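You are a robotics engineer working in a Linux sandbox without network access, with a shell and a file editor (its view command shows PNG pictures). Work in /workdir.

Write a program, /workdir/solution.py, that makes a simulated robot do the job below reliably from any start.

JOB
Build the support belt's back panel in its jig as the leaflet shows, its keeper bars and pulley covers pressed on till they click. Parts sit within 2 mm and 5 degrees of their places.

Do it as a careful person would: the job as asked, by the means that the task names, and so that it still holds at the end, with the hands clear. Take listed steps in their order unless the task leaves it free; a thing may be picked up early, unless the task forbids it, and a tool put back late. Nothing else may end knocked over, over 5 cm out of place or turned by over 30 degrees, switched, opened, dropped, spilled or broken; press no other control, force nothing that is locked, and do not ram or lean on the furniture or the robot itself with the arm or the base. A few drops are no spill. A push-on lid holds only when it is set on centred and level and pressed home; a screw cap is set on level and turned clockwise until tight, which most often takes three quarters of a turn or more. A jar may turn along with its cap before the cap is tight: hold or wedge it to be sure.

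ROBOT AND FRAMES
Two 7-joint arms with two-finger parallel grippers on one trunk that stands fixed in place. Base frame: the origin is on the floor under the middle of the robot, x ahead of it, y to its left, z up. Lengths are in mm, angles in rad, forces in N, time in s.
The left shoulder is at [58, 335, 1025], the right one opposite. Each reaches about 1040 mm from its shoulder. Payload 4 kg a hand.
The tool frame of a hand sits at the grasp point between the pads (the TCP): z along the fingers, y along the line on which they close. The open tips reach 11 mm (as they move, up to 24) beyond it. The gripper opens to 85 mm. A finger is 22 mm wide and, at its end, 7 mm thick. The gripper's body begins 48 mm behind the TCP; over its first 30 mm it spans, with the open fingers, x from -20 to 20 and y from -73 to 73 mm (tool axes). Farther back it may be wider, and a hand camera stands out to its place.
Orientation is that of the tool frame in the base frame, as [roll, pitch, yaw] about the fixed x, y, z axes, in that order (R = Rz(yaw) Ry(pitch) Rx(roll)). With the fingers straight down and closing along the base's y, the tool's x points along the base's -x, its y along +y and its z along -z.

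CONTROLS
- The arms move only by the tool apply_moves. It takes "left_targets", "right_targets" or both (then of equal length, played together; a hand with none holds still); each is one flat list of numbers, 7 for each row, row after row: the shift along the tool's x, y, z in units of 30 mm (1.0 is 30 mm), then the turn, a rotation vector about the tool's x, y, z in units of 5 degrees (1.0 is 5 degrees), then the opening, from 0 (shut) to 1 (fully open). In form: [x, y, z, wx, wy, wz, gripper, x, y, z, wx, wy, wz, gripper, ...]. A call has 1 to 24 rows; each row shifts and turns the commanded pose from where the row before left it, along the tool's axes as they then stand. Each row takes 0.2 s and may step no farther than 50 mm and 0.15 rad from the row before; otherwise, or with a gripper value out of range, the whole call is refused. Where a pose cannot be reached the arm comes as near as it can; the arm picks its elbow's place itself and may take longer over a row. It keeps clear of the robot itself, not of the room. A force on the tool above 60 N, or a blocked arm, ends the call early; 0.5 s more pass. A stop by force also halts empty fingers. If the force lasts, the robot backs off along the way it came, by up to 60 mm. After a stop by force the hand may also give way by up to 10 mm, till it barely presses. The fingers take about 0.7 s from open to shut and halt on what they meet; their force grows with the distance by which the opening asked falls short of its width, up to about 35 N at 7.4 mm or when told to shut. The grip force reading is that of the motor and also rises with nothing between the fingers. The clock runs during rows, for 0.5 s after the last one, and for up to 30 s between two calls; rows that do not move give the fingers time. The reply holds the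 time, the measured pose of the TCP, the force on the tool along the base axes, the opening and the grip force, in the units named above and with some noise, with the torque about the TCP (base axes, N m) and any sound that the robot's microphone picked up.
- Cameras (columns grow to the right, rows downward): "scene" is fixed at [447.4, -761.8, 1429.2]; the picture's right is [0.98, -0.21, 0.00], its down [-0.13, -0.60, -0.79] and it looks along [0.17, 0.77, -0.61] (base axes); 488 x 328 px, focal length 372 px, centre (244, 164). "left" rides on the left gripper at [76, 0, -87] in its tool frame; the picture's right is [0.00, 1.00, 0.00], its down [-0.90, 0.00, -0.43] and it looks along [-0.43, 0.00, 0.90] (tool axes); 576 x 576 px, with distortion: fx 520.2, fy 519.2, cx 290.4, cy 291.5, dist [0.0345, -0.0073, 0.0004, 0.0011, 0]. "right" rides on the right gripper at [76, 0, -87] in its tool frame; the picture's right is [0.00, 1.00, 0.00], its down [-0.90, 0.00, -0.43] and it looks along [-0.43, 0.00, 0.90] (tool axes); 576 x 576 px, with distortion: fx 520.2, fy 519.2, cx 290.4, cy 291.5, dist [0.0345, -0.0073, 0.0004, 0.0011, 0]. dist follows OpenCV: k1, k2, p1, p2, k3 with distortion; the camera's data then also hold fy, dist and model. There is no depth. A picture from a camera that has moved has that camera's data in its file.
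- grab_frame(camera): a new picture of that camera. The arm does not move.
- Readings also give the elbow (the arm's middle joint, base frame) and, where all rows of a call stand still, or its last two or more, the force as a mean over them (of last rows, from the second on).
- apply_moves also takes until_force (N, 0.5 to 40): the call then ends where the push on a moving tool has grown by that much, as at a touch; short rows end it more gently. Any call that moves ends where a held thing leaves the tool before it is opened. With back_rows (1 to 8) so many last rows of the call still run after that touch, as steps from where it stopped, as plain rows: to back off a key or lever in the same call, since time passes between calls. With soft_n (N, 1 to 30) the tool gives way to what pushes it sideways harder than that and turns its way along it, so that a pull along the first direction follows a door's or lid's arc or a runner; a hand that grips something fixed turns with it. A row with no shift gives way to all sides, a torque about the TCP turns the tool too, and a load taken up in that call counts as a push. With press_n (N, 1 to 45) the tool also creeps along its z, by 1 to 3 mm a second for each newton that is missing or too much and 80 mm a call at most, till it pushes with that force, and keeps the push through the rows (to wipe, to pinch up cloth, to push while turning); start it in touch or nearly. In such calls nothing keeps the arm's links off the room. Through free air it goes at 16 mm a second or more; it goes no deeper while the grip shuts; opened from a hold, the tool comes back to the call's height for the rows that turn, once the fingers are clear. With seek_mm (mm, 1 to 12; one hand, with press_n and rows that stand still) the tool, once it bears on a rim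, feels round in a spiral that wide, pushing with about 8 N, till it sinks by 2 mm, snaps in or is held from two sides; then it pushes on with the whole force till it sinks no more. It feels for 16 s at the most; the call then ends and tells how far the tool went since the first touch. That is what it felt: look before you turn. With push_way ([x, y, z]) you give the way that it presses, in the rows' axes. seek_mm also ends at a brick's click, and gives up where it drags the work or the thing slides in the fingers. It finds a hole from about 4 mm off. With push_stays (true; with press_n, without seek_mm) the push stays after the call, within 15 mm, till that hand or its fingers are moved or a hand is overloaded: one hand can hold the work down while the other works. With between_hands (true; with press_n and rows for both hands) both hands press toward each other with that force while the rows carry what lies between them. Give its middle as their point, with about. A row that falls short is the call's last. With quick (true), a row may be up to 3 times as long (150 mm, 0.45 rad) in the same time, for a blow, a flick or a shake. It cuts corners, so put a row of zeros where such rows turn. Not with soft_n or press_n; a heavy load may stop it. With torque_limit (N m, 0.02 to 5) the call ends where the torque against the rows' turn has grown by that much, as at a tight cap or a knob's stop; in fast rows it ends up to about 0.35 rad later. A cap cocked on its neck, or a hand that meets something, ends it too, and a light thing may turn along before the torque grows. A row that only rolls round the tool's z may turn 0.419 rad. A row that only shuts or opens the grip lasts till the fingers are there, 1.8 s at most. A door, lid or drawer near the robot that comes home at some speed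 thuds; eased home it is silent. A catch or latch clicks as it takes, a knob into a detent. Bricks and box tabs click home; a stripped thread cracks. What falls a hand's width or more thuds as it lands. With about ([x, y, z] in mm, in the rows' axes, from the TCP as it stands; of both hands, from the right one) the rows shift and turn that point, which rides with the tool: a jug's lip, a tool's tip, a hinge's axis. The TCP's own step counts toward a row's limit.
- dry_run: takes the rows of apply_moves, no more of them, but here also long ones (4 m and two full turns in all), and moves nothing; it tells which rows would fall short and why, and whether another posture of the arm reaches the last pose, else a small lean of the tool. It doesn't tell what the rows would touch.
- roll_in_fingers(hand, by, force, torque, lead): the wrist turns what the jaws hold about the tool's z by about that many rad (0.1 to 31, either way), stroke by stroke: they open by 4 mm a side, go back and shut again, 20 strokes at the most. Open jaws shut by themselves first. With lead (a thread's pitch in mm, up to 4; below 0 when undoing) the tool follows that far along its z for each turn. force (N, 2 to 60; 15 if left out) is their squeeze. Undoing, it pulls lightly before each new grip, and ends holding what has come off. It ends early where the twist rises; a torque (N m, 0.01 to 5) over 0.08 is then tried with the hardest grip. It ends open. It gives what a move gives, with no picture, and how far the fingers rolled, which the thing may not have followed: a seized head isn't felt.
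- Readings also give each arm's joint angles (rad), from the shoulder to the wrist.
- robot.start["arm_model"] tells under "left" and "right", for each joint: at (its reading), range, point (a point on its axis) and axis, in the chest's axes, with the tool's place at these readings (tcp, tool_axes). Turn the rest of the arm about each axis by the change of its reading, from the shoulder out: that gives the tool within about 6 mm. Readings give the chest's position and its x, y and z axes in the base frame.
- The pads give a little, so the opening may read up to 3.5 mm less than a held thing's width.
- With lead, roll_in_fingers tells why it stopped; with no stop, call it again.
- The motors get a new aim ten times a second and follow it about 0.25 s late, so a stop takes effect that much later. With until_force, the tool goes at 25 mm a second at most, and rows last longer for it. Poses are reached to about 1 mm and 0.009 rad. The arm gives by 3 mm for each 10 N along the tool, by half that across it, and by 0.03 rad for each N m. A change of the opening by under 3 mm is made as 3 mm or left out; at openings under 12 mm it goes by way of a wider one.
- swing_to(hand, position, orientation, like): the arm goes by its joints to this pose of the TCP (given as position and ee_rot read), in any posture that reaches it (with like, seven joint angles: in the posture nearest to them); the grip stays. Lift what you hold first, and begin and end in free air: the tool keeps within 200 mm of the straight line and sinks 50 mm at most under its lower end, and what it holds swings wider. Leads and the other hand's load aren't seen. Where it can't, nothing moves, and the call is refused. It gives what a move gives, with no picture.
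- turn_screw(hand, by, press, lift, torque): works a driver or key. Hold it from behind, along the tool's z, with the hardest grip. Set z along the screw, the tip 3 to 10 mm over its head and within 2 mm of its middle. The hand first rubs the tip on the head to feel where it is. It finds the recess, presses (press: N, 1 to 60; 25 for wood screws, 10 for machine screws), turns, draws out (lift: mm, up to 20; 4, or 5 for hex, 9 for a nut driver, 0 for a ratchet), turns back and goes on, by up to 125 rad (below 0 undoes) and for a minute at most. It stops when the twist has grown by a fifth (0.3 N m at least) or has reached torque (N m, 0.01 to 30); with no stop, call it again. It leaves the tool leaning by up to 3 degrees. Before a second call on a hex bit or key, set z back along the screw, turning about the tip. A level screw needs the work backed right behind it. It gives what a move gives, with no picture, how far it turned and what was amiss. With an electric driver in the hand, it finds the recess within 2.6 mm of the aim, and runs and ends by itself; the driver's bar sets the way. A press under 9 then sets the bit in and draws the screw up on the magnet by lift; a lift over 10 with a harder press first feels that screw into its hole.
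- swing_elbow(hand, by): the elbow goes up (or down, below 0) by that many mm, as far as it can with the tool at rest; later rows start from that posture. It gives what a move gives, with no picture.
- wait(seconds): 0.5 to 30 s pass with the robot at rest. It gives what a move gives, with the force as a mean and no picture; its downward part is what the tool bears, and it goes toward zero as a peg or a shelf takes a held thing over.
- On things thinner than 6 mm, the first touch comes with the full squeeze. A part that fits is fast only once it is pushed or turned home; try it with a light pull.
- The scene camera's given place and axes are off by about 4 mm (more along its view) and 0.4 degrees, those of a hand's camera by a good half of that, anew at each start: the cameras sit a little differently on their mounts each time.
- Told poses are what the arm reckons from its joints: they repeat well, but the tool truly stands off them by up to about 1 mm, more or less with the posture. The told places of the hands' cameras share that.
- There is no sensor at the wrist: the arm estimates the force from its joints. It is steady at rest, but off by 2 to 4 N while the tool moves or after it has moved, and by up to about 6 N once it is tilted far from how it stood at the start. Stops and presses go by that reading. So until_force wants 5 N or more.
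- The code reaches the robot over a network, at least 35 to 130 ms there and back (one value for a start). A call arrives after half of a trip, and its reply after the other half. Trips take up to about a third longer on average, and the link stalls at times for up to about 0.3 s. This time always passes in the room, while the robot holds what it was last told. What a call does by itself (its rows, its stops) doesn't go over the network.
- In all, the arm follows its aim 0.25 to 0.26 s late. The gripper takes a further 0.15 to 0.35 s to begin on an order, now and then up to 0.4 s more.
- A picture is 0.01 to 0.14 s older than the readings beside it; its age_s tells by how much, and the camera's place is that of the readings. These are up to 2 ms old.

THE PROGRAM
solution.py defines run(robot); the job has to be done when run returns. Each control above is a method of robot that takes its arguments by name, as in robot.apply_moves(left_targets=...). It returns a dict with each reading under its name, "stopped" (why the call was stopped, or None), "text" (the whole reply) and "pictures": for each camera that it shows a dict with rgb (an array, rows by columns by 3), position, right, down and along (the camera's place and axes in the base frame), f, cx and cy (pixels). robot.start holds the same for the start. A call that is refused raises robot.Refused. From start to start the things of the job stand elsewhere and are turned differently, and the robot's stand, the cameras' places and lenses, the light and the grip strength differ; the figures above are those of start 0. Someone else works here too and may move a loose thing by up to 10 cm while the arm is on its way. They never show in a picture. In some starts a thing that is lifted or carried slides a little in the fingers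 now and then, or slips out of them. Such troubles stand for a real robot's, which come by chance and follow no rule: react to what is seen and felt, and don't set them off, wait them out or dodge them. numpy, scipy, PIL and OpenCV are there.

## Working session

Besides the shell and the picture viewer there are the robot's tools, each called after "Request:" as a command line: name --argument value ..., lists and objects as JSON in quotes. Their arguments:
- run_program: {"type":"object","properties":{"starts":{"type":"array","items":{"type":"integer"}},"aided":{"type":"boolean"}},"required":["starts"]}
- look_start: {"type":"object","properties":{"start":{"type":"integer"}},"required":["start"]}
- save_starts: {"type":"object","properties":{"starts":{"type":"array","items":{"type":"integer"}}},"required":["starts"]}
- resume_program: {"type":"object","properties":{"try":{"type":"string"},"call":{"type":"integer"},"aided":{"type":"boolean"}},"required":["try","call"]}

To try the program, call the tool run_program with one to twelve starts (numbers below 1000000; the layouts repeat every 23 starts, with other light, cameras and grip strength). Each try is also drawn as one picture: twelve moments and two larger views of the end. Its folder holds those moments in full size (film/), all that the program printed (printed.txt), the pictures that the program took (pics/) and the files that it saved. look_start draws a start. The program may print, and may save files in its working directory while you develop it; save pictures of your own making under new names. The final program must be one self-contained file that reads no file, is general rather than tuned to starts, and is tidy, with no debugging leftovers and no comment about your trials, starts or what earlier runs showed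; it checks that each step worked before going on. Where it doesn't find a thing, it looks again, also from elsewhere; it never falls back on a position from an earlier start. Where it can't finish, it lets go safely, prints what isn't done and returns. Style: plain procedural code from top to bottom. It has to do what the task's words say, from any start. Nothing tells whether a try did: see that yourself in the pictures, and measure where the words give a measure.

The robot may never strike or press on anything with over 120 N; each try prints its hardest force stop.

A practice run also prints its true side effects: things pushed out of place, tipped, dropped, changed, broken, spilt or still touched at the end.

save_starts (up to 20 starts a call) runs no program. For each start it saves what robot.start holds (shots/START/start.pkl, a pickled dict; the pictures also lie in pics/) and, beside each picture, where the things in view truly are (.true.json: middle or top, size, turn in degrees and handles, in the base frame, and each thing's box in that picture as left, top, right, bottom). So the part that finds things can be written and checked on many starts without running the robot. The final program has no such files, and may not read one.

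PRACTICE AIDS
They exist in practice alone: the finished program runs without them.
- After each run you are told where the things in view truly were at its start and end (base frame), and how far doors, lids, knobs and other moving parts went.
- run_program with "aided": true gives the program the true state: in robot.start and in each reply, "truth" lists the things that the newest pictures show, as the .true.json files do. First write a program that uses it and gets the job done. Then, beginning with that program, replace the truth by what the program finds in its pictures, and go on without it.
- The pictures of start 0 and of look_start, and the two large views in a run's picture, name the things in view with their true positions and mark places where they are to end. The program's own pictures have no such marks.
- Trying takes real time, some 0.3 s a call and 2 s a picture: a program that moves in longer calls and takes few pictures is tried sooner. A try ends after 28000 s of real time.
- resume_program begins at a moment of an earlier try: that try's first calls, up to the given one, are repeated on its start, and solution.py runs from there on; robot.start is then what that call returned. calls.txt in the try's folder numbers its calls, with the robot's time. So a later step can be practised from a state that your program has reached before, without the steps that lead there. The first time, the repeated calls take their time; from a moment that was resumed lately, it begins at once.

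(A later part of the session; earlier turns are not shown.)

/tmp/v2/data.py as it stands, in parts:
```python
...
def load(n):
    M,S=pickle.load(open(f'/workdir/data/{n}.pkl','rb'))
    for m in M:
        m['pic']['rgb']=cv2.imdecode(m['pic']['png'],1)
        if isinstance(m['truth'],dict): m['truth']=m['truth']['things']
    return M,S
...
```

Request:
run_program --starts '[1,8,5,6,7,9,10,11]'

```text
start 1: the program ran to its end; ended at 685 s after 443 calls; force stops 0; side effects: none; picture: runs/023_start1/film.png
truly, at the start (base frame, mm): wide stay middle [658.0, 386.0, 755.0], turned -81.0 degrees; wide stay middle [676.0, 280.0, 755.0], turned -81.0 degrees; narrow stay middle [667.0, 333.0, 755.0], turned -81.0 degrees; narrow stay middle [684.0, 229.0, 755.0], turned -81.0 degrees; lace pulley middle [746.0, -244.0, 752.0], turned -23.0 degrees; lace pulley middle [633.0, -245.0, 752.0], turned 118.0 degrees; lace pulley middle [665.0, -301.0, 752.0], turned 42.0 degrees; lace pulley middle [609.0, -167.0, 750.0], turned 98.0 degrees; keeper bar middle [791.0, 355.0, 752.0], turned -100.0 degrees; pulley cover middle [765.0, -197.0, 752.0], turned -100.0 degrees; keeper bar middle [868.0, 398.0, 752.0], turned 87.0 degrees; pulley cover middle [719.0, -320.0, 752.0], turned -2.0 degrees; pulley board middle [736.0, -287.0, 744.0], turned -99.0 degrees; back shell middle [770.0, 5.0, 760.0], turned -90.0 degrees; stay board middle [725.0, 316.0, 744.0], turned -81.0 degrees; panel jig middle [770.0, 5.0, 748.0], turned -90.0 degrees
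truly, at the end (base frame, mm): wide stay middle [769.0, -14.0, 761.0], turned -90.0 degrees; wide stay middle [770.0, 24.0, 761.0], turned -90.0 degrees; narrow stay middle [769.0, -49.0, 761.0], turned -90.0 degrees; narrow stay middle [770.0, 59.0, 761.0], turned -90.0 degrees; keeper bar middle [839.0, 5.0, 763.0], turned 90.0 degrees; pulley cover middle [769.0, -103.0, 769.0], turned -90.0 degrees; keeper bar middle [701.0, 5.0, 763.0], turned -90.0 degrees; pulley cover middle [770.0, 113.0, 769.0], turned -90.0 degrees; stay board middle [725.0, 316.0, 744.0], turned -81.0 degrees; pulley board middle [736.0, -287.0, 744.0], turned -99.0 degrees
Trying again: the narrow stay no longer lies where it did.
Trying again: the keeper bar is not between the fingers.
The back panel is built.

start 8: the program ran to its end; ended at 593 s after 392 calls; force stops 0; side effects: none; picture: runs/023_start8/film.png
truly, at the start (base frame, mm): wide stay middle [631.0, 280.0, 755.0], turned -88.0 degrees; wide stay middle [636.0, 172.0, 755.0], turned -88.0 degrees; narrow stay middle [634.0, 226.0, 755.0], turned -88.0 degrees; narrow stay middle [638.0, 120.0, 755.0], turned -88.0 degrees; lace pulley middle [820.0, -362.0, 752.0], turned -13.0 degrees; lace pulley middle [692.0, -328.0, 752.0], turned 27.0 degrees; lace pulley middle [677.0, -431.0, 752.0], turned -88.0 degrees; lace pulley middle [602.0, -329.0, 752.0], turned 44.0 degrees; keeper bar middle [760.0, 180.0, 752.0], turned -75.0 degrees; pulley cover middle [747.0, -427.0, 752.0], turned 74.0 degrees; keeper bar middle [532.0, 231.0, 749.0], turned -88.0 degrees; pulley cover middle [546.0, -296.0, 750.0], turned -179.0 degrees; pulley board middle [695.0, -390.0, 744.0], turned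 -88.0 degrees; back shell middle [720.0, -95.0, 760.0], turned -90.0 degrees; panel jig middle [720.0, -95.0, 748.0], turned -90.0 degrees; stay board middle [690.0, 202.0, 744.0], turned -88.0 degrees
truly, at the end (base frame, mm): wide stay middle [719.0, -114.0, 761.0], turned -90.0 degrees; wide stay middle [720.0, -76.0, 761.0], turned -90.0 degrees; narrow stay middle [719.0, -149.0, 761.0], turned -90.0 degrees; narrow stay middle [720.0, -41.0, 761.0], turned -90.0 degrees; keeper bar middle [650.0, -95.0, 763.0], turned -90.0 degrees; pulley cover middle [719.0, -203.0, 769.0], turned 90.0 degrees; keeper bar middle [788.0, -95.0, 763.0], turned -90.0 degrees; pulley cover middle [719.0, 13.0, 769.0], turned 90.0 degrees; pulley board middle [695.0, -390.0, 744.0], turned -88.0 degrees; stay board middle [690.0, 202.0, 744.0], turned -88.0 degrees
The back panel is built.

start 5: the program ran to its end; ended at 612 s after 308 calls; force stops 0; side effects: none; picture: runs/023_start5/film.png
truly, at the start (base frame, mm): wide stay middle [646.0, 451.0, 755.0], turned -89.0 degrees; wide stay middle [648.0, 344.0, 755.0], turned -89.0 degrees; narrow stay middle [647.0, 398.0, 755.0], turned -89.0 degrees; narrow stay middle [650.0, 292.0, 755.0], turned -89.0 degrees; lace pulley middle [646.0, -189.0, 752.0], turned -51.0 degrees; lace pulley middle [630.0, -235.0, 752.0], turned -168.0 degrees; lace pulley middle [676.0, -258.0, 752.0], turned -123.0 degrees; lace pulley middle [589.0, -273.0, 752.0], turned 60.0 degrees; keeper bar middle [768.0, 375.0, 752.0], turned -89.0 degrees; pulley cover middle [793.0, -188.0, 752.0], turned -107.0 degrees; keeper bar middle [820.0, 376.0, 752.0], turned -89.0 degrees; pulley cover middle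 [781.0, -282.0, 752.0], turned 9.0 degrees; stay board middle [703.0, 373.0, 744.0], turned -89.0 degrees
truly, at the end (base frame, mm): wide stay middle [574.0, 163.0, 747.0], turned 152.0 degrees; wide stay middle [648.0, 344.0, 755.0], turned -89.0 degrees; narrow stay middle [647.0, 398.0, 755.0], turned -89.0 degrees; narrow stay middle [650.0, 292.0, 755.0], turned -89.0 degrees; lace pulley middle [676.0, -258.0, 752.0], turned -123.0 degrees; lace pulley middle [589.0, -273.0, 752.0], turned 60.0 degrees; keeper bar middle [768.0, 375.0, 752.0], turned -89.0 degrees; pulley cover middle [793.0, -188.0, 752.0], turned -107.0 degrees; keeper bar middle [820.0, 376.0, 752.0], turned -89.0 degrees; pulley cover middle [781.0, -282.0, 752.0], turned 9.0 degrees; stay board middle [703.0, 373.0, 744.0], turned -89.0 degrees; pulley board middle [693.0, -259.0, 744.0], turned -85.0 degrees
Trying again: the arm does not reach the place for the wide stay.
Trying again: the arm does not reach the place for the wide stay.
Trying again: the arm does not reach the place for the wide stay.
Trying again: the arm does not reach the place for the wide stay.
Trying again: the arm does not reach the place for the wide stay.
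Trying again: the arm does not reach the place for the wide stay.
Trying again: the arm does not reach the place for the wide stay.
Trying again: the arm does not reach the place for the wide stay.
Trying again: the arm does not reach the place for the wide stay.
Trying again: the arm does not reach the place for the wide stay.
Trying again: the arm does not reach the place for the wide stay.
Trying again: the arm does not reach the place for the wide stay.
Stopping: a wide stay could not be mounted.
Not mounted: wide stay, wide stay, narrow stay, narrow stay, keeper bar, keeper bar, pulley, pulley, pulley, pulley, cover, cover.

start 6: the program ran to its end; ended at 553 s after 390 calls; force stops 0; side effects: none; picture: runs/023_start6/film.png
truly, at the start (base frame, mm): wide stay middle [612.0, 300.0, 755.0], turned -80.0 degrees; wide stay middle [630.0, 193.0, 755.0], turned -80.0 degrees; narrow stay middle [621.0, 246.0, 755.0], turned -80.0 degrees; narrow stay middle [638.0, 142.0, 755.0], turned -80.0 degrees; lace pulley middle [594.0, -363.0, 752.0], turned -102.0 degrees; lace pulley middle [614.0, -308.0, 752.0], turned 144.0 degrees; lace pulley middle [780.0, -295.0, 752.0], turned 64.0 degrees; lace pulley middle [656.0, -278.0, 750.0], turned 162.0 degrees; keeper bar middle [743.0, 241.0, 752.0], turned -80.0 degrees; pulley cover middle [815.0, -432.0, 752.0], turned -155.0 degrees; keeper bar middle [790.0, 321.0, 752.0], turned 119.0 degrees; pulley cover middle [711.0, -401.0, 752.0], turned 93.0 degrees; stay board middle [679.0, 230.0, 744.0], turned -80.0 degrees; pulley board middle [696.0, -384.0, 744.0], turned -91.0 degrees; back shell middle [720.0, -95.0, 760.0], turned -90.0 degrees; panel jig middle [720.0,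 -95.0, 748.0], turned -90.0 degrees
truly, at the end (base frame, mm): wide stay middle [720.0, -115.0, 761.0], turned -90.0 degrees; wide stay middle [719.0, -76.0, 761.0], turned -90.0 degrees; narrow stay middle [719.0, -150.0, 761.0], turned -90.0 degrees; narrow stay middle [720.0, -42.0, 761.0], turned -90.0 degrees; keeper bar middle [788.0, -95.0, 763.0], turned -90.0 degrees; keeper bar middle [650.0, -95.0, 763.0], turned 90.0 degrees; pulley cover middle [719.0, 13.0, 769.0], turned 90.0 degrees; pulley board middle [696.0, -384.0, 744.0], turned -91.0 degrees; stay board middle [679.0, 230.0, 744.0], turned -80.0 degrees
The back panel is built.

start 7: the program ran to its end; ended at 581 s after 404 calls; force stops 0; side effects: none; picture: runs/023_start7/film.png
truly, at the start (base frame, mm): wide stay middle [632.0, 358.0, 755.0], turned -84.0 degrees; wide stay middle [644.0, 250.0, 755.0], turned -84.0 degrees; narrow stay middle [638.0, 304.0, 755.0], turned -84.0 degrees; narrow stay middle [649.0, 199.0, 755.0], turned -84.0 degrees; lace pulley middle [705.0, -233.0, 752.0], turned -79.0 degrees; lace pulley middle [563.0, -384.0, 752.0], turned 104.0 degrees; lace pulley middle [546.0, -248.0, 751.0], turned 101.0 degrees; lace pulley middle [715.0, -384.0, 752.0], turned -138.0 degrees; keeper bar middle [760.0, 291.0, 752.0], turned -84.0 degrees; pulley cover middle [810.0, -283.0, 752.0], turned -32.0 degrees; keeper bar middle [805.0, 333.0, 752.0], turned 107.0 degrees; pulley cover middle [638.0, -278.0, 752.0], turned -141.0 degrees; stay board middle [695.0, 284.0, 744.0], turned -84.0 degrees; pulley board middle [690.0, -330.0, 744.0], turned -90.0 degrees; back shell middle [720.0, -45.0, 760.0], turned -90.0 degrees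; panel jig middle [720.0, -45.0, 748.0], turned -90.0 degrees
truly, at the end (base frame, mm): wide stay middle [720.0, -65.0, 761.0], turned -90.0 degrees; wide stay middle [719.0, -26.0, 761.0], turned -90.0 degrees; narrow stay middle [719.0, -100.0, 761.0], turned -90.0 degrees; narrow stay middle [719.0, 9.0, 761.0], turned -90.0 degrees; keeper bar middle [788.0, -46.0, 763.0], turned -90.0 degrees; pulley cover middle [719.0, -154.0, 769.0], turned -90.0 degrees; keeper bar middle [650.0, -46.0, 763.0], turned 90.0 degrees; pulley cover middle [719.0, 62.0, 769.0], turned -90.0 degrees; pulley board middle [690.0, -330.0, 744.0], turned -90.0 degrees; stay board middle [695.0, 284.0, 744.0], turned -84.0 degrees
Trying again: the cover is not between the fingers.
The back panel is built.

start 9: the program ran to its end; ended at 662 s after 462 calls; force stops 0; side effects: none; picture: runs/023_start9/film.png
truly, at the start (base frame, mm): wide stay middle [609.0, 456.0, 755.0], turned -91.0 degrees; wide stay middle [608.0, 348.0, 755.0], turned -91.0 degrees; narrow stay middle [608.0, 402.0, 755.0], turned -91.0 degrees; narrow stay middle [607.0, 296.0, 755.0], turned -91.0 degrees; lace pulley middle [659.0, -152.0, 752.0], turned -126.0 degrees; lace pulley middle [560.0, -225.0, 752.0], turned 179.0 degrees; lace pulley middle [639.0, -263.0, 752.0], turned -100.0 degrees; lace pulley middle [583.0, -137.0, 752.0], turned 116.0 degrees; keeper bar middle [728.0, 375.0, 752.0], turned -91.0 degrees; pulley cover middle [717.0, -225.0, 752.0], turned -5.0 degrees; keeper bar middle [784.0, 465.0, 752.0], turned 99.0 degrees; pulley cover middle [811.0, -270.0, 752.0], turned -110.0 degrees; pulley board middle [690.0, -228.0, 744.0],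 turned -95.0 degrees
truly, at the end (base frame, mm): wide stay middle [720.0, 73.0, 761.0], turned -90.0 degrees; wide stay middle [720.0, 36.0, 761.0], turned -90.0 degrees; narrow stay middle [720.0, 109.0, 761.0], turned -90.0 degrees; narrow stay middle [720.0, 0.0, 761.0], turned -90.0 degrees; keeper bar middle [788.0, 54.0, 763.0], turned 90.0 degrees; pulley cover middle [719.0, 162.0, 769.0], turned -90.0 degrees; keeper bar middle [650.0, 54.0, 763.0], turned -90.0 degrees; pulley cover middle [719.0, -54.0, 769.0], turned -90.0 degrees; stay board middle [663.0, 376.0, 744.0], turned -91.0 degrees; pulley board middle [690.0, -228.0, 744.0], turned -95.0 degrees
Trying again: the wide stay no longer lies where it did.
The narrow stay does not sit right; taking it again.
Trying again: the narrow stay is not between the fingers.
The back panel is built.

start 10: the program ran to its end; ended at 579 s after 390 calls; force stops 0; side effects: none; picture: runs/023_start10/film.png
truly, at the start (base frame, mm): wide stay middle [626.0, 450.0, 755.0], turned -95.0 degrees; wide stay middle [617.0, 342.0, 755.0], turned -95.0 degrees; narrow stay middle [600.0, 387.0, 755.0], turned 74.0 degrees; narrow stay middle [612.0, 291.0, 755.0], turned -95.0 degrees; lace pulley middle [591.0, -272.0, 752.0], turned 43.0 degrees; lace pulley middle [677.0, -148.0, 752.0], turned 157.0 degrees; lace pulley middle [540.0, -155.0, 744.0], turned 140.0 degrees; lace pulley middle [756.0, -146.0, 752.0], turned -42.0 degrees; keeper bar middle [739.0, 360.0, 752.0], turned -95.0 degrees; pulley cover middle [810.0, -220.0, 752.0], turned 73.0 degrees; keeper bar middle [790.0, 355.0, 752.0], turned -95.0 degrees; pulley cover middle [726.0, -278.0, 752.0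], turned -176.0 degrees; stay board middle [674.0, 365.0, 744.0], turned -95.0 degrees; pulley board middle [698.0, -243.0, 744.0], turned -93.0 degrees; back shell middle [720.0, 55.0, 760.0], turned -90.0 degrees; panel jig middle [720.0, 55.0, 748.0], turned -90.0 degrees
truly, at the end (base frame, mm): wide stay middle [720.0, 74.0, 761.0], turned -90.0 degrees; wide stay middle [719.0, 35.0, 761.0], turned -91.0 degrees; narrow stay middle [720.0, 0.0, 761.0], turned 90.0 degrees; narrow stay middle [720.0, 109.0, 761.0], turned -90.0 degrees; keeper bar middle [789.0, 54.0, 763.0], turned 90.0 degrees; pulley cover middle [719.0, -53.0, 769.0], turned 89.0 degrees; keeper bar middle [651.0, 55.0, 763.0], turned 90.0 degrees; pulley cover middle [721.0, 163.0, 769.0], turned 90.0 degrees; stay board middle [674.0, 365.0, 744.0], turned -95.0 degrees; pulley board middle [698.0, -243.0, 744.0], turned -93.0 degrees
The back panel is built.

start 11: the program ran to its end; ended at 572 s after 392 calls; force stops 0; side effects: none; picture: runs/023_start11/film.png
truly, at the start (base frame, mm): wide stay middle [642.0, 446.0, 755.0], turned -92.0 degrees; wide stay middle [638.0, 338.0, 755.0], turned -92.0 degrees; narrow stay middle [640.0, 392.0, 755.0], turned -92.0 degrees; narrow stay middle [636.0, 286.0, 755.0], turned -92.0 degrees; lace pulley middle [620.0, -149.0, 752.0], turned 116.0 degrees; lace pulley middle [781.0, -136.0, 752.0], turned 152.0 degrees; lace pulley middle [781.0, -196.0, 752.0], turned 31.0 degrees; lace pulley middle [564.0, -121.0, 744.0], turned -95.0 degrees; keeper bar middle [770.0, 443.0, 752.0], turned -94.0 degrees; pulley cover middle [567.0, -280.0, 752.0], turned -161.0 degrees; keeper bar middle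 [811.0, 359.0, 752.0], turned -92.0 degrees; pulley cover middle [762.0, -273.0, 752.0], turned 43.0 degrees; pulley board middle [661.0, -235.0, 744.0], turned -88.0 degrees
truly, at the end (base frame, mm): wide stay middle [720.0, 73.0, 761.0], turned -90.0 degrees; wide stay middle [720.0, 35.0, 761.0], turned -91.0 degrees; narrow stay middle [720.0, 108.0, 761.0], turned -90.0 degrees; narrow stay middle [720.0, 0.0, 761.0], turned -91.0 degrees; keeper bar middle [789.0, 54.0, 763.0], turned 89.0 degrees; keeper bar middle [651.0, 55.0, 763.0], turned 89.0 degrees; pulley cover middle [719.0, -54.0, 769.0], turned 90.0 degrees; stay board middle [694.0, 363.0, 744.0], turned -92.0 degrees; pulley board middle [661.0, -235.0, 744.0], turned -88.0 degrees
The back panel is built.
```

```bash
cd /workdir && cat > lg3.sh <<'EOF'
#!/bin/bash
# only the steps that were not plain
./lg2.sh "$@" | grep -vP '^\d+#\d+ [a-z ]+: s P\(t\d+ dir\)( i\S+){1,2}( p\d\d| <snap>)* M\([^)]*\)$' | cut -c1-300
EOF
chmod +x lg3.sh; ./lg3.sh 023_start{1,8,5,6,7,9,10,11}; grep -h "review" runs/023_start*/log.txt | awk '{print $NF}' | sort -n | awk '{a[NR]=$1} END {print a[1], a[int(NR*0.1)], a[int(NR/2)], NR}'; grep -m12 -A3 "gripped" runs/023_start5/log.txt | head -14 | cut -c1-200
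```

```text
## 023_start1
180#37 narrow stay: s P(t0 dir) [#41 the narrow stay no longer lies where it did] s P(t0 dir) i0.3 M(0.2 0.2 0.3|0.6 s0.95)
229#49 keeper bar: s P(t0 dir) lay#56 s P(t0 dir) i3.6 p22 <snap> p34 M(0.5 -0.1 1.7|1.8 s0.88)
332#65 keeper bar: s P(t18 stage) [#69 the keeper bar is not between the fingers] s P(t7 dir) lay#74 s P(t0 dir) i1.6 p22 <snap> p34 M(0.2 0.1 1.1|1.7 s0.84)
639#124 cover: s P(t0 dir) i1.6 <snap> p22 M(0.1 0.1 1.4|1.9 s0.78) | end  681.4 
## 023_start8
214#44 keeper bar: s P(t41 stage) lay#49 s P(t0 dir) i3.8 p22 <snap> p34 M(0.3 -0.1 1.7|1.9 s0.80)
546#108 cover: s P(t0 dir) i1.8 p22 <snap> p34 M(0.1 0.1 1.3|1.8 s0.77) | end  589.7 
## 023_start5
67#12 wide stay: s P(t0 dir) DETOUR#16 [#16 the arm does not reach the place for the wide stay] lay#16 DETOUR#16 s P(t0 dir) DETOUR#20 [#20 the arm does not reach the place for the wide stay] lay#20 DETOUR#20 s P(t0 dir) DETOUR#24 [#24 the arm does not reach the place for the wide stay] lay#24 DETOU
## 023_start6
140#29 narrow stay: s P(t0 dir) i2.4 i2.3 i0.2 M(-0.1 -0.5 0.7|1.4 s0.93)
384#81 pulley: s P(t32 dir) i14.3 i13.7 i-0.6 M(-0.1 -0.5 0.8|0.9 s0.80)
426#91 pulley: s P(t0 dir) i14.1 i14.2 i15.4 i-0.5 M(0.6 0.2 0.4|0.6 s0.78)
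507#111 cover: s P(t0 dir) i0.1 <snap> p22 M(-0.1 0.1 1.2|1.7 s0.76) | end  550.1 
## 023_start7
358#71 pulley: s P(t0 dir) i14.7 i14.6 i0.2 M(0.4 0.4 0.6|0.6 s0.76)
509#107 cover: s P(t0 dir) [#112 the cover is not between the fingers] s P(t0 dir) i6.3 i2.0 p22 <snap> p34 M(0.0 -0.1 1.2|1.5 s0.83) | end  577.8 
## 023_start9
70#12 wide stay: UNWIND#12 s P(t0 dir) [#16 the wide stay no longer lies where it did] s P(t0 dir) i1.9 i2.1 i2.2 i1.9 M(0.4 0.1 -0.2|0.4 s0.92)
182#35 narrow stay: s P(t0 dir) i5.1 i4.9 i4.9 i2.7 i2.9 M(0.0 4.0 2.0|4.3 s0.83) s P(t21 dir) i5.3 i5.5 i5.5 i1.1 M(0.4 0.0 0.6|1.1 s0.93)
269#58 narrow stay: s P(t0 dir) [#62 the narrow stay is not between the fingers] s P(t0 dir) i0.2 M(0.5 0.5 0.4|0.9 s0.92)
614#130 cover: s P(t0 dir) i1.2 p22 <snap> p34 M(0.0 0.0 1.4|2.0 s0.80) | end  658.1 
## 023_start10
270#54 keeper bar: s P(t0 dir) i6.0 i6.3 i5.7 i0.9 p22 <snap> p34 M(0.1 0.1 1.2|1.2 s0.80)
339#66 pulley: s P(t0 dir) i13.9 i14.1 i13.6 i-0.3 M(0.3 0.1 0.5|0.6 s0.78)
528#110 cover: s P(t0 dir) i1.3 <snap> p22 M(0.1 -0.1 1.1|1.4 s0.80) | end  574.5 
## 023_start11
70#12 wide stay: UNWIND#12 s P(t0 dir) i0.4 M(0.4 0.1 -0.2|0.4 s0.93)
521#107 cover: s P(t0 dir) i5.2 i1.9 p22 <snap> p34 M(0.1 -0.1 1.5|1.8 s0.77) | end  567.6 
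0.81 0.84 0.86 80
  84.8 #16 gripped 17.90 [-0.19  0.04  0.04] [-0.8 -2.6 -0.5]
  90.7 #16   move left [697.2  49.1 823.3] off [-18.24  13.07   0.05] 
  90.7 #16 DETOUR [ 3.06 -1.43  1.58  1.35  1.86  1.47 -1.29]
  98.3 #16   move left [691.7  52.3 887.8] off [-23.74  16.27  64.55] 
--
 133.1 #20 gripped 17.90 [0.48 0.49 0.14] [ 0.4  0.  -0.6]
 135.8 #20   move left [584.3 156.8 823.7] off [-131.97  120.77    0.35] 
 135.8 #20 DETOUR [ 3.06 -1.36  1.65  1.5   1.63  1.85 -2.45]
 142.9 #20   move left [693.7  53.7 887. ] off [-22.57  17.67  63.65] 
--
 179.4 #24 gripped 17.90 [-0.19  1.37 -0.66] [-1.5 -3.4  0.4]
 182.2 #24   move left [572.5 164.3 823. ] off [-144.34  128.27    0.45] 
 182.2 #24 DETOUR [ 3.06 -1.33  1.7   1.49  1.56  1.84 -2.57]
 189.3 #24   move left [695.2  52.1 886.8] off [-21.64  16.07  64.25] 
```

```bash
cd /workdir && ls && wc -l src/*.py && cat src/a_core.py
```

```text
__pycache__
build.sh
data
dev
lg.sh
lg2.sh
lg3.sh
pics
runs
shots
solution.py
src
start0
  265 src/a_core.py
  158 src/b_shapes.py
  208 src/c_vision.py
  205 src/d_find.py
  232 src/e_plan.py
  266 src/f_handle.py
  150 src/g_job.py
 1484 total
"""Builds the support belt's back panel in its jig: stays, keeper bars, pulleys, covers.

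Lengths are in mm. Poses are 4x4 matrices in the base frame. A part's frame has its origin in the
middle of its underside, x along the part and z up. The jig's frame has its origin in the middle of
its underside, y along its long side and x away from the robot.
"""
import functools
import itertools

import cv2
import numpy as np
from scipy.spatial.transform import Rotation

# ---------------------------------------------------------------- the robot

SHOULDER = {"left": np.array([60.0, 330.0, 1025.0]), "right": np.array([60.0, -330.0, 1025.0])}
SIDE = {"left": 1.0, "right": -1.0}
WRIST_TO_TCP = 309.5
REACH = 727.0                      # from the shoulder to the wrist
FULL_GAP = 85.2
PAD_HALF_WIDTH = 11.0
PAD_THICKNESS = 7.0
CAMERA_LEAN = 25.5                 # with the tool leaning by so much, its camera looks straight down
FINGERS_DOWN = np.diag([-1.0, 1.0, -1.0])
UP = np.array([0.0, 0.0, 1.0])

state = {}                         # what is known of the arms and of the bench


class Setback(Exception):
    """A step did not work out; it may be tried again."""


# ---------------------------------------------------------------- geometry

def pose(position=(0, 0, 0), rotation=None):
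    matrix = np.eye(4)
    matrix[:3, 3] = position
    if rotation is not None:
        matrix[:3, :3] = rotation
    return matrix


@functools.lru_cache(maxsize=4096)
def turn(axis, degrees):
    return Rotation.from_euler(axis, degrees, degrees=True).as_matrix()


def spin(vector):
    return cv2.Rodrigues(np.asarray(vector, float))[0]


def spin_vector(rotation):
    return Rotation.from_matrix(rotation).as_rotvec()


def inverse(frame):
    return pose(-frame[:3, :3].T @ frame[:3, 3], frame[:3, :3].T)


def apply(frame, points):
    return np.asarray(points, float) @ frame[:3, :3].T + frame[:3, 3]


def shifted(frame, by):
    return pose(frame[:3, 3] + by, frame[:3, :3])


def unit(vectors):
    return vectors / np.maximum(np.linalg.norm(vectors, axis=-1, keepdims=True), 1e-9)


def bearing(vector):
    return np.degrees(np.arctan2(vector[1], vector[0]))


def wrapped(degrees, period=360.0):
    return (degrees + period / 2) % period - period / 2


def tilt(frame):
    return np.degrees(np.arccos(np.clip(frame[2, 2], -1, 1)))


def swing(start, end):
    """The shortest turn from one direction to another, as a rotation vector."""
    axis = np.cross(start, end)
    return unit(axis) * np.arctan2(np.linalg.norm(axis), start @ end)


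def box_corners(x, y, z):
    return np.array([(a, b, c) for a in x for b in y for c in z], float)


def leaning(heading, lean, roll=0.0):
    """Tool axes with the camera toward `heading` and the fingers leaning that way, camera on top."""
    return turn("z", heading + 180) @ turn("y", lean) @ turn("x", roll) @ FINGERS_DOWN


def finger_length(gap):
    """How far the finger tips reach beyond the TCP; they swing on links of 57 mm."""
    return np.sqrt(57.0 ** 2 - (gap / 2 - 5.9) ** 2) - 32.8


def wrist(tool):
    return tool[:3, 3] - WRIST_TO_TCP * tool[:3, 2]


def outward(hand, point):
    return bearing(point - SHOULDER[hand])


def swing_and_heading(hand, tool):
    """The tool's lean, as a rotation vector in its own axes, and its heading within the wrist's range."""
    lean = swing(-UP, tool[:3, 2])
    ahead = outward(hand, wrist(tool))
    return lean @ tool[:3, :3], ahead + wrapped(bearing(spin(-lean) @ tool[:3, 0]) - ahead)


def reachable(hand, tool, spare=0.0):
    distance = np.linalg.norm(wrist(tool) - SHOULDER[hand])
    twist = swing_and_heading(hand, tool)[1] - outward(hand, wrist(tool))
    return 300 < distance < REACH - spare and abs(twist) < 145


# ---------------------------------------------------------------- moving

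def note(reply):
    """Keeps the readings of a reply, and whether a click was heard."""
    sounds = " ".join(line for line in reply.get("text", "").splitlines() if line.startswith("heard"))
    state["clicked"] |= "snap" in sounds or "click" in sounds
    state["clock"] = reply.get("clock")  #DEV
    if sounds: log("  ", sounds)  #DEV
    for hand in SIDE:
        arm = state[hand]
        axes = Rotation.from_euler("xyz", reply[hand + "_ee_rot"]).as_matrix()
        arm["tool"] = pose(reply[hand + "_position"], axes)
        arm["gap"] = reply[hand + "_finger_gap"]
        arm["force"] = np.array(reply[hand + "_force"])
        arm["joints"] = np.array(reply[hand + "_joint angles"])


def wake(robot):
    state.clear()
    state.update(robot=robot, left={}, right={}, clicked=False, done=[])
    note(robot.start)
    for hand in SIDE:
        arm = state[hand]
        arm.update(aim=arm["tool"].copy(), opening=FULL_GAP, mount_error=np.eye(4), held=None, things=[])
        arm["mount"] = inverse(arm["tool"]) @ told_camera(robot.start["pictures"][hand])


def path_poses(hand, goals, step):
    """Poses along straight legs through the goals; the lean turns with the heading, so a held part stays level."""
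    arm = state[hand]
    lean, heading = swing_and_heading(hand, arm["aim"])
    last_joint = np.degrees(arm["joints"][6])
    by_joint = outward(hand, wrist(arm["aim"])) - SIDE[hand] * last_joint
    if abs(last_joint) > 120:
        heading = by_joint + wrapped(heading - by_joint)
    start = np.r_[arm["aim"][:3, 3], lean, heading]
    poses = []
    for goal in goals:
        lean, heading = swing_and_heading(hand, goal)
        end = np.r_[goal[:3, 3], lean, heading]
        change = end - start
        angle = np.linalg.norm(change[3:6]) + abs(np.radians(change[6]))
        count = int(np.ceil(max(np.linalg.norm(change[:3]) / step, angle / 0.14, 1)))
        for share in np.arange(1, count + 1) / count:
            now = start + change * share
            poses.append(pose(now[:3], leaning(now[6], 0) @ spin(now[3:6])))
        start = end
    return poses


def move(hand, *goals, gap=None, step=40.0, rest=1, **options):
    """Moves the tool through the goals, or only its fingers; returns the reply."""
    arm = state[hand]
    if gap is not None:
        arm["opening"] = float(np.clip(gap, 0, FULL_GAP))
    poses = path_poses(hand, goals, step)
    poses += [poses[-1] if poses else arm["aim"]] * rest
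    start = arm["aim"]
    for first in range(0, len(poses), 24):
        rows = []
        for target in poses[first:first + 24]:
            change = inverse(arm["aim"]) @ target
            rows += [*change[:3, 3] / 30, *np.degrees(spin_vector(change[:3, :3])) / 5, arm["opening"] / FULL_GAP]
            arm["aim"] = target
        reply = state["robot"].apply_moves(**{hand + "_targets": [float(v) for v in rows]}, **options)
        note(reply)
        if reply["stopped"]:
            break
    TRACE.append((state["clock"], hand, arm["tool"], arm["joints"], reply[hand + "_elbow"]))  #DEV
    if reply["stopped"] or np.linalg.norm(arm["tool"][:3, 3] - arm["aim"][:3, 3]) > 2.5: log("  move", hand, arm["tool"][:3, 3], "off", arm["tool"][:3, 3] - arm["aim"][:3, 3], (reply["stopped"] or "")[:90])  #DEV
    if reply["stopped"]:
        arm["aim"] = nearest_on_path([start] + poses, arm["tool"][:3, 3])
    follow_readings(hand, min(0.25 + np.linalg.norm(arm["aim"][:3, 3] - start[:3, 3]) / 150, 0.8))
    return reply


def nearest_on_path(poses, point):
    """Where the commanded pose lies after a stop: on the path, as far along as the tool came."""
    between = [shifted(start, (end - start)[:3, 3] * share) for start, end in zip(poses, poses[1:]) for share in np.linspace(0, 1, 21)]
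    return min(between, key=lambda frame: np.linalg.norm(frame[:3, 3] - point))


def follow_readings(hand, share):
    """Draws the remembered commanded pose toward the measured one, which scatters about it."""
    arm = state[hand]
    shift = arm["tool"][:3, 3] - arm["aim"][:3, 3]
    twist = spin_vector(arm["tool"][:3, :3] @ arm["aim"][:3, :3].T)
    lost = np.linalg.norm(twist) > 0.03
    if lost or np.linalg.norm(shift) > 4:
        share = 1.0
    arm["aim"] = pose(arm["aim"][:3, 3] + share * shift, spin(twist * (1.0 if lost else 0.15)) @ arm["aim"][:3, :3])


def arrived(hand, goal):
    return np.linalg.norm(state[hand]["tool"][:3, 3] - goal[:3, 3]) < 3


def tool_at(hand, joints):
    """The tool pose at these joint angles, by the arm's model."""
    start = state["robot"].start
    model = start["arm_model"][hand]
    frame = pose(model["tcp"], np.transpose(model["tool_axes"]))
    for point, axis, change in list(zip(model["point"], model["axis"], joints - model["at"]))[::-1]:
        frame = pose(point, spin(change * np.array(axis))) @ shifted(frame, np.negative(point))
    return pose(start["chest position"], np.transpose(start["chest axes"])) @ frame


def park(hand):
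    """Takes a hand aside. A wrist that has flipped over on its way is swung back there, hop by hop."""
    arm, robot = state[hand], state["robot"]
    move(hand, pose((540, 450 * SIDE[hand], 980), leaning(0, 25)))
    posture = arm.setdefault("posture", arm["joints"])
    if arm["joints"][5] < 0:
        log("UNWIND", arm["joints"], posture)  #DEV
        for joints in np.linspace(arm["joints"], posture, 6)[1:]:
            tool = tool_at(hand, joints)
            angles = Rotation.from_matrix(tool[:3, :3]).as_euler("xyz")
            try:
                note(robot.swing_to(hand=hand, position=tool[:3, 3].tolist(), orientation=angles.tolist(), like=joints.tolist()))
            except robot.Refused:
                log("REFUSED", joints)  #DEV
                continue
            arm["aim"] = arm["tool"].copy()


def told_camera(picture):
    axes = np.stack([picture["right"], picture["down"], picture["along"]], axis=1)
    return pose(picture["position"], Rotation.from_matrix(axes).as_matrix())


def viewpoint(hand, target, distance, heading=None, lean=CAMERA_LEAN):
    """The tool pose whose camera looks at the target; it leans further where that is out of reach."""
    mount = state[hand]["mount"]
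    heading = outward(hand, target) if heading is None else heading
    for more in np.arange(0, 31, 3):
        axes = leaning(heading, lean + more)
        tool = pose(target - axes @ (mount[:3, 3] + distance * mount[:3, 2]), axes)
        if reachable(hand, tool):
            break
    return tool
```

```bash
cd /workdir && python3 -c "
import pickle,numpy as np
t=pickle.load(open('runs/023_start5/trace.pkl','rb'))
np.set_printoptions(precision=2,suppress=True,linewidth=200)
for r in t[:70]:
    print(round(r[0],1),r[1],np.round(r[2][:3,3]) if hasattr(r[2],'shape') else r[2],np.array(r[3]),np.round(r[4]))
"; head -40 runs/023_start5/log.txt | cut -c1-220
```

```text
6.7 left [540. 450. 980.] [ 2.05 -0.35  2.23  1.92  0.29  0.59  0.06] [ 139.  446. 1422.]
13.1 right [ 540. -450.  980.] [-0.59  0.27 -0.32  1.88 -0.07  0.58  0.35] [ 150. -397. 1430.]
13.9 right [ 540. -450.  980.] [-0.59  0.27 -0.32  1.88 -0.07  0.58  0.35] [ 150. -397. 1430.]
17.2 right [ 692.  -14. 1077.] [ 0.31  0.69 -0.35  0.89  0.28  1.15 -0.13] [ 316. -253. 1350.]
19.5 right [694.  42. 942.] [ 0.38  0.84 -0.34  1.05  0.36  0.86 -0.21] [ 351. -220. 1308.]
21.9 right [718. -31. 871.] [-0.01  1.17 -0.83  0.8   0.33  1.13  1.07] [ 445. -343. 1195.]
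24.7 right [643.  12. 876.] [ 0.44  0.72 -0.12  1.88 -0.15 -0.33  0.2 ] [ 312. -216. 1342.]
27.5 right [688.  22. 870.] [ 1.07  1.17  1.11  0.97 -0.64  1.08 -0.77] [ 253.    8. 1185.]
30.1 right [688.   6. 877.] [ 0.73  1.01  0.68  0.9  -0.65  1.18  0.35] [ 333.  -96. 1244.]
31.9 right [725.  27. 815.] [ 0.7   1.15  0.65  0.8  -0.68  1.08  0.28] [ 360.  -87. 1193.]
33.1 right [724.  27. 785.] [ 0.71  1.19  0.66  0.82 -0.72  1.03  0.31] [ 363.  -81. 1178.]
35.4 right [725.  28. 780.] [ 0.7   1.2   0.65  0.82 -0.72  1.03  0.31] [ 364.  -81. 1175.]
36.6 right [725.  27. 780.] [ 0.71  1.19  0.65  0.84 -0.72  1.01  0.31] [ 363.  -80. 1177.]
37.9 right [723.  27. 816.] [ 0.7   1.15  0.66  0.81 -0.69  1.08  0.29] [ 358.  -86. 1193.]
38.9 right [723.  27. 820.] [ 0.7   1.15  0.66  0.8  -0.69  1.09  0.29] [ 358.  -86. 1195.]
42.5 right [ 540. -450.  981.] [ 0.33  0.31  0.86  1.92 -0.67  0.71  0.91] [ 189. -294. 1424.]
43.2 left [540. 450. 980.] [ 2.05 -0.35  2.23  1.92  0.29  0.59  0.06] [ 139.  447. 1422.]
47.1 left [ 686.   33. 1077.] [ 3.07 -0.94  1.69  1.01  1.19  1.42 -0.52] [ 396.  343. 1278.]
49.7 left [694.  69. 936.] [ 2.93 -1.06  1.79  1.35  1.32  1.16 -0.76] [ 419.  393. 1235.]
52.1 left [712. 144. 864.] [ 2.72 -1.42  1.52  1.13  1.16  1.28  0.65] [ 443.  491. 1096.]
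55.3 left [638.  92. 870.] [ 2.72 -1.4   1.62  2.08  2.32  1.26 -1.48] [ 442.  490. 1101.]
57.5 left [677.  91. 866.] [ 3.06 -1.38  1.57  1.53  1.97  1.67 -1.73] [ 471.  352. 1113.]
59.9 left [689. 109. 870.] [ 2.96 -1.39  1.43  1.16  1.58  1.6  -0.61] [ 468.  393. 1106.]
61.2 left [723.  84. 813.] [ 3.02 -1.49  1.48  1.1   1.69  1.49 -0.62] [ 477.  370. 1067.]
62.4 left [724.  84. 784.] [ 3.01 -1.52  1.5   1.11  1.71  1.45 -0.64] [ 478.  372. 1051.]
64.4 left [724.  84. 780.] [ 3.01 -1.53  1.51  1.11  1.71  1.44 -0.64] [ 478.  372. 1049.]
65.6 left [724.  84. 780.] [ 3.01 -1.53  1.51  1.13  1.72  1.43 -0.65] [ 478.  375. 1048.]
66.9 left [722.  84. 810.] [ 3.01 -1.48  1.49  1.11  1.68  1.47 -0.63] [ 477.  372. 1068.]
67.9 left [722.  84. 818.] [ 3.02 -1.47  1.49  1.1   1.67  1.48 -0.62] [ 476.  371. 1074.]
71.1 left [ 659.  358. 1158.] [ 2.45 -0.96  1.18  1.16  1.38  1.76 -0.62] [ 330.  540. 1270.]
76.9 left [615. 484. 881.] [ 2.1  -1.36  1.39  1.83  1.72  1.48 -1.09] [ 278.  678. 1117.]
78.1 left [616. 406. 881.] [ 2.22 -1.35  1.39  1.88  1.71  1.48 -1.13] [ 316.  650. 1122.]
80.3 left [641. 453. 814.] [ 2.14 -1.5   1.47  1.8   1.8   1.36 -0.85] [ 296.  676. 1063.]
81.5 left [641. 452. 795.] [ 2.14 -1.52  1.5   1.81  1.84  1.34 -0.87] [ 297.  677. 1051.]
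83.2 left [641. 452. 781.] [ 2.14 -1.54  1.52  1.82  1.86  1.33 -0.87] [ 296.  678. 1042.]
84.8 left [641. 452. 781.] [ 2.14 -1.54  1.52  1.82  1.86  1.33 -0.87] [ 296.  678. 1042.]
86.5 left [640. 452. 823.] [ 2.14 -1.48  1.45  1.8   1.78  1.38 -0.85] [ 296.  676. 1068.]
90.7 left [697.  49. 823.] [ 3.06 -1.43  1.58  1.35  1.86  1.47 -1.29] [ 476.  351. 1089.]
94.0 left [540. 452. 979.] [ 1.99 -1.27  1.09  1.92  1.45  1.61 -0.86] [ 232.  691. 1156.]
98.3 left [692.  52. 888.] [ 3.06 -1.31  1.56  1.32  1.74  1.5  -1.24] [ 465.  352. 1139.]
99.4 left [691.  53. 888.] [ 3.06 -1.28  1.62  1.33  1.69  1.46 -1.26] [ 460.  351. 1153.]
102.5 left [539. 450. 979.] [ 1.96 -1.2   1.15  1.92  1.4   1.52 -0.85] [ 217.  687. 1182.]
105.8 left [576. 163. 909.] [ 3.06 -1.17  1.67  1.42  1.44  1.87 -2.42] [ 445.  349. 1195.]
112.5 left [577. 164. 830.] [ 3.06 -1.26  1.77  1.5   1.5   1.75 -2.5 ] [ 459.  350. 1158.]
114.0 left [577. 164. 830.] [ 3.06 -1.26  1.77  1.5   1.5   1.75 -2.5 ] [ 459.  350. 1158.]
115.4 left [577. 164. 848.] [ 3.06 -1.24  1.76  1.48  1.48  1.77 -2.48] [ 455.  351. 1169.]
118.1 left [ 545.  162. 1158.] [ 2.69 -0.76  1.26  1.42  1.19  1.73 -1.15] [ 322.  445. 1334.]
124.2 left [512. 192. 881.] [ 2.53 -1.18  1.44  2.17  1.62  1.34 -1.34] [ 384.  543. 1190.]
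125.4 left [586. 160. 882.] [ 2.64 -1.23  1.5   1.91  1.64  1.33 -1.16] [ 411.  511. 1171.]
128.6 left [577. 163. 806.] [ 3.06 -1.32  1.76  1.51  1.56  1.76 -2.52] [ 466.  351. 1134.]
129.6 left [576. 164. 788.] [ 3.06 -1.36  1.76  1.52  1.59  1.75 -2.54] [ 470.  352. 1118.]
131.6 left [577. 164. 773.] [ 3.06 -1.4   1.76  1.52  1.62  1.75 -2.55] [ 473.  352. 1105.]
133.1 left [577. 164. 773.] [ 3.06 -1.39  1.77  1.52  1.62  1.75 -2.55] [ 473.  350. 1105.]
134.8 left [577. 164. 824.] [ 3.06 -1.3   1.74  1.5   1.54  1.78 -2.51] [ 464.  350. 1142.]
135.8 left [584. 157. 824.] [ 3.06 -1.36  1.65  1.5   1.63  1.85 -2.45] [ 470.  352. 1118.]
138.5 left [540. 450. 981.] [ 2.   -1.26  1.09  1.92  1.44  1.62 -0.87] [ 234.  690. 1157.]
142.9 left [694.  54. 887.] [ 3.06 -1.28  1.62  1.32  1.69  1.45 -1.25] [ 460.  350. 1154.]
143.9 left [693.  55. 887.] [ 3.06 -1.26  1.64  1.32  1.67  1.44 -1.26] [ 459.  350. 1158.]
147.0 left [540. 450. 979.] [ 1.95 -1.18  1.17  1.92  1.39  1.49 -0.85] [ 213.  686. 1189.]
150.4 left [571. 162. 910.] [ 3.06 -1.22  1.59  1.44  1.49  1.94 -2.46] [ 452.  351. 1176.]
157.1 left [573. 163. 829.] [ 3.06 -1.27  1.76  1.51  1.51  1.76 -2.52] [ 460.  350. 1155.]
158.6 left [573. 163. 829.] [ 3.06 -1.27  1.76  1.51  1.51  1.76 -2.52] [ 460.  350. 1155.]
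160.0 left [572. 163. 847.] [ 3.06 -1.24  1.75  1.5   1.49  1.78 -2.51] [ 456.  350. 1167.]
162.5 left [ 542.  162. 1158.] [ 2.7  -0.77  1.24  1.43  1.21  1.75 -1.16] [ 325.  445. 1331.]
169.0 left [508. 188. 882.] [ 2.53 -1.14  1.47  2.17  1.59  1.29 -1.35] [ 377.  538. 1207.]
170.4 left [583. 160. 882.] [ 2.63 -1.19  1.54  1.92  1.61  1.28 -1.17] [ 405.  509. 1186.]
174.0 left [573. 163. 806.] [ 3.06 -1.44  1.6   1.49  1.67  1.93 -2.57] [ 476.  352. 1085.]
175.0 left [573. 164. 797.] [ 3.06 -1.42  1.66  1.5   1.64  1.87 -2.58] [ 475.  351. 1094.]
177.7 left [573. 163. 772.] [ 3.06 -1.46  1.67  1.5   1.68  1.85 -2.6 ] [ 477.  351. 1076.]
179.4 left [573. 163. 773.] [ 3.06 -1.46  1.67  1.5   1.68  1.85 -2.6 ] [ 477.  351. 1076.]
  30.1 #6 calibrate right [720.72  55.32 739.8 ] 0.90 [ 1.49 -2.1   1.4  -0.    0.   -0.  ]
  35.4 #6   move right [724.6  27.5 780.1] off [-0.07  0.07  7.38] stopped in row 9 (right hand): the force on the tool changed by as much as was asked; the 
  35.4 #6 touch 0.40 [2.4 0.3 3.1]
  36.6 #6 pressed 0.36 740.16 [4.  0.8 6.7]
  37.9 #6   move right [723.1  27.1 815.5] off [-1.5 -0.3 -4.3] 
  38.9 #6 calibrate right [720.71  55.32 740.15] [ 1.49 -2.11  1.05 -0.    0.   -0.  ]
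  47.1 #6   move left [ 686.2   33.4 1077.1] off [-5.55 20.56 -2.77] 
  57.5 #10   move left [676.7  91.1 865.8] off [-15.18   2.11   1.09] 
  59.9 #12 calibrate left [719.65  55.13 737.86] 0.76 [ 0.89 -1.51 -4.36 -0.    0.01  0.  ]
  64.4 #12   move left [723.8  83.7 779.7] off [-0.05  0.12  8.92] stopped in row 8 (left hand): the force on the tool changed by as much as was asked; the c
  64.4 #12 touch 1.94 [ 0.  -0.5 -1. ]
  65.6 #12 pressed 1.89 739.75 [ 1.7 -1.1  8.1]
  66.9 #12   move left [722.3  84.5 809.8] off [-1.3   0.8  -8.06] 
  67.9 #12 calibrate left [719.53  55.02 739.7 ] [ 0.92 -1.66 -6.19 -0.    0.01  0.01]
  67.9 #12 ===== wide stay [  0. -19.  14.]
  71.1 #13 survey [689.53 360.02 747.7 ] ((keeper bar [767. 375. 748.] 0.86) (keeper bar [819. 376. 748.] 0.85) (wide stay [645. 452. 746.] 0.82) (narrow stay [649. 292. 747.] 0.81) (narrow stay [647. 398. 747.] 0.80) (w
  78.1 #15 part [645.21 451.82 747.75] 1.37 0.00 (0.34 True 30 [ 0.42 -0.   -0.91 -3.85  0.   33.5 ])
  80.3 #16 hover [-0.16  0.23 -0.01] [-0.08  0.02 -0.03] 0.73
  84.8 #16 gripped 17.90 [-0.19  0.04  0.04] [-0.8 -2.6 -0.5]
  90.7 #16   move left [697.2  49.1 823.3] off [-18.24  13.07   0.05] 
  90.7 #16 DETOUR [ 3.06 -1.43  1.58  1.35  1.86  1.47 -1.29]
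  98.3 #16   move left [691.7  52.3 887.8] off [-23.74  16.27  64.55] 
  98.3 #16 SETBACK the arm does not reach the place for the wide stay
  98.3 #16 lay down [589.12  59.75 740.55] 0.00
  99.4 #16   move left [691.   53.1 887.5] off [101.88  -2.61  64.2 ] 
  99.4 #16 DETOUR [ 3.06 -1.28  1.62  1.33  1.69  1.46 -1.26]
 105.8 #16   move left [576.5 162.6 909.2] off [-12.62 106.89  85.9 ] 
 118.1 #17 survey [576.8 163.5 747.7] ((narrow stay [649. 292. 747.] 0.85) (wide stay [648. 344. 746.] 0.85) (wide stay [578. 167. 747.] 0.84) (narrow stay [647. 398. 747.] 0.84) (keeper bar [767. 373. 748.] 0.81) (keepe
 125.4 #19 part [578.32 167.39 739.75] 65.63 0.00 (0.70 True 30 [ 0.42 -0.   -0.91 -3.85 -0.   33.5 ])
 128.6 #20 hover [-0.25 -0.11  0.02] [-0.09  0.02 -0.01] 0.85
 133.1 #20 gripped 17.90 [0.48 0.49 0.14] [ 0.4  0.  -0.6]
 135.8 #20   move left [584.3 156.8 823.7] off [-131.97  120.77    0.35] 
 135.8 #20 DETOUR [ 3.06 -1.36  1.65  1.5   1.63  1.85 -2.45]
 142.9 #20   move left [693.7  53.7 887. ] off [-22.57  17.67  63.65] 
 142.9 #20 SETBACK the arm does not reach the place for the wide stay
 142.9 #20 lay down [582.3   59.75 740.55] 0.00
 143.9 #20   move left [693.   54.9 886.9] off [110.7   -1.64  63.5 ] 
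 143.9 #20 DETOUR [ 3.06 -1.26  1.64  1.32  1.67  1.44 -1.26]
 150.4 #20   move left [571.3 161.7 909.5] off [-11.   105.16  86.1 ] 
 162.5 #21 survey [572.6 162.9 747.7] ((wide stay [649. 344. 746.] 0.85) (narrow stay [650. 291. 747.] 0.84) (narrow stay [647. 397. 747.] 0.83) (wide stay [575. 166. 747.] 0.83) (keeper bar [767. 373. 748.] 0.81) (keepe
```

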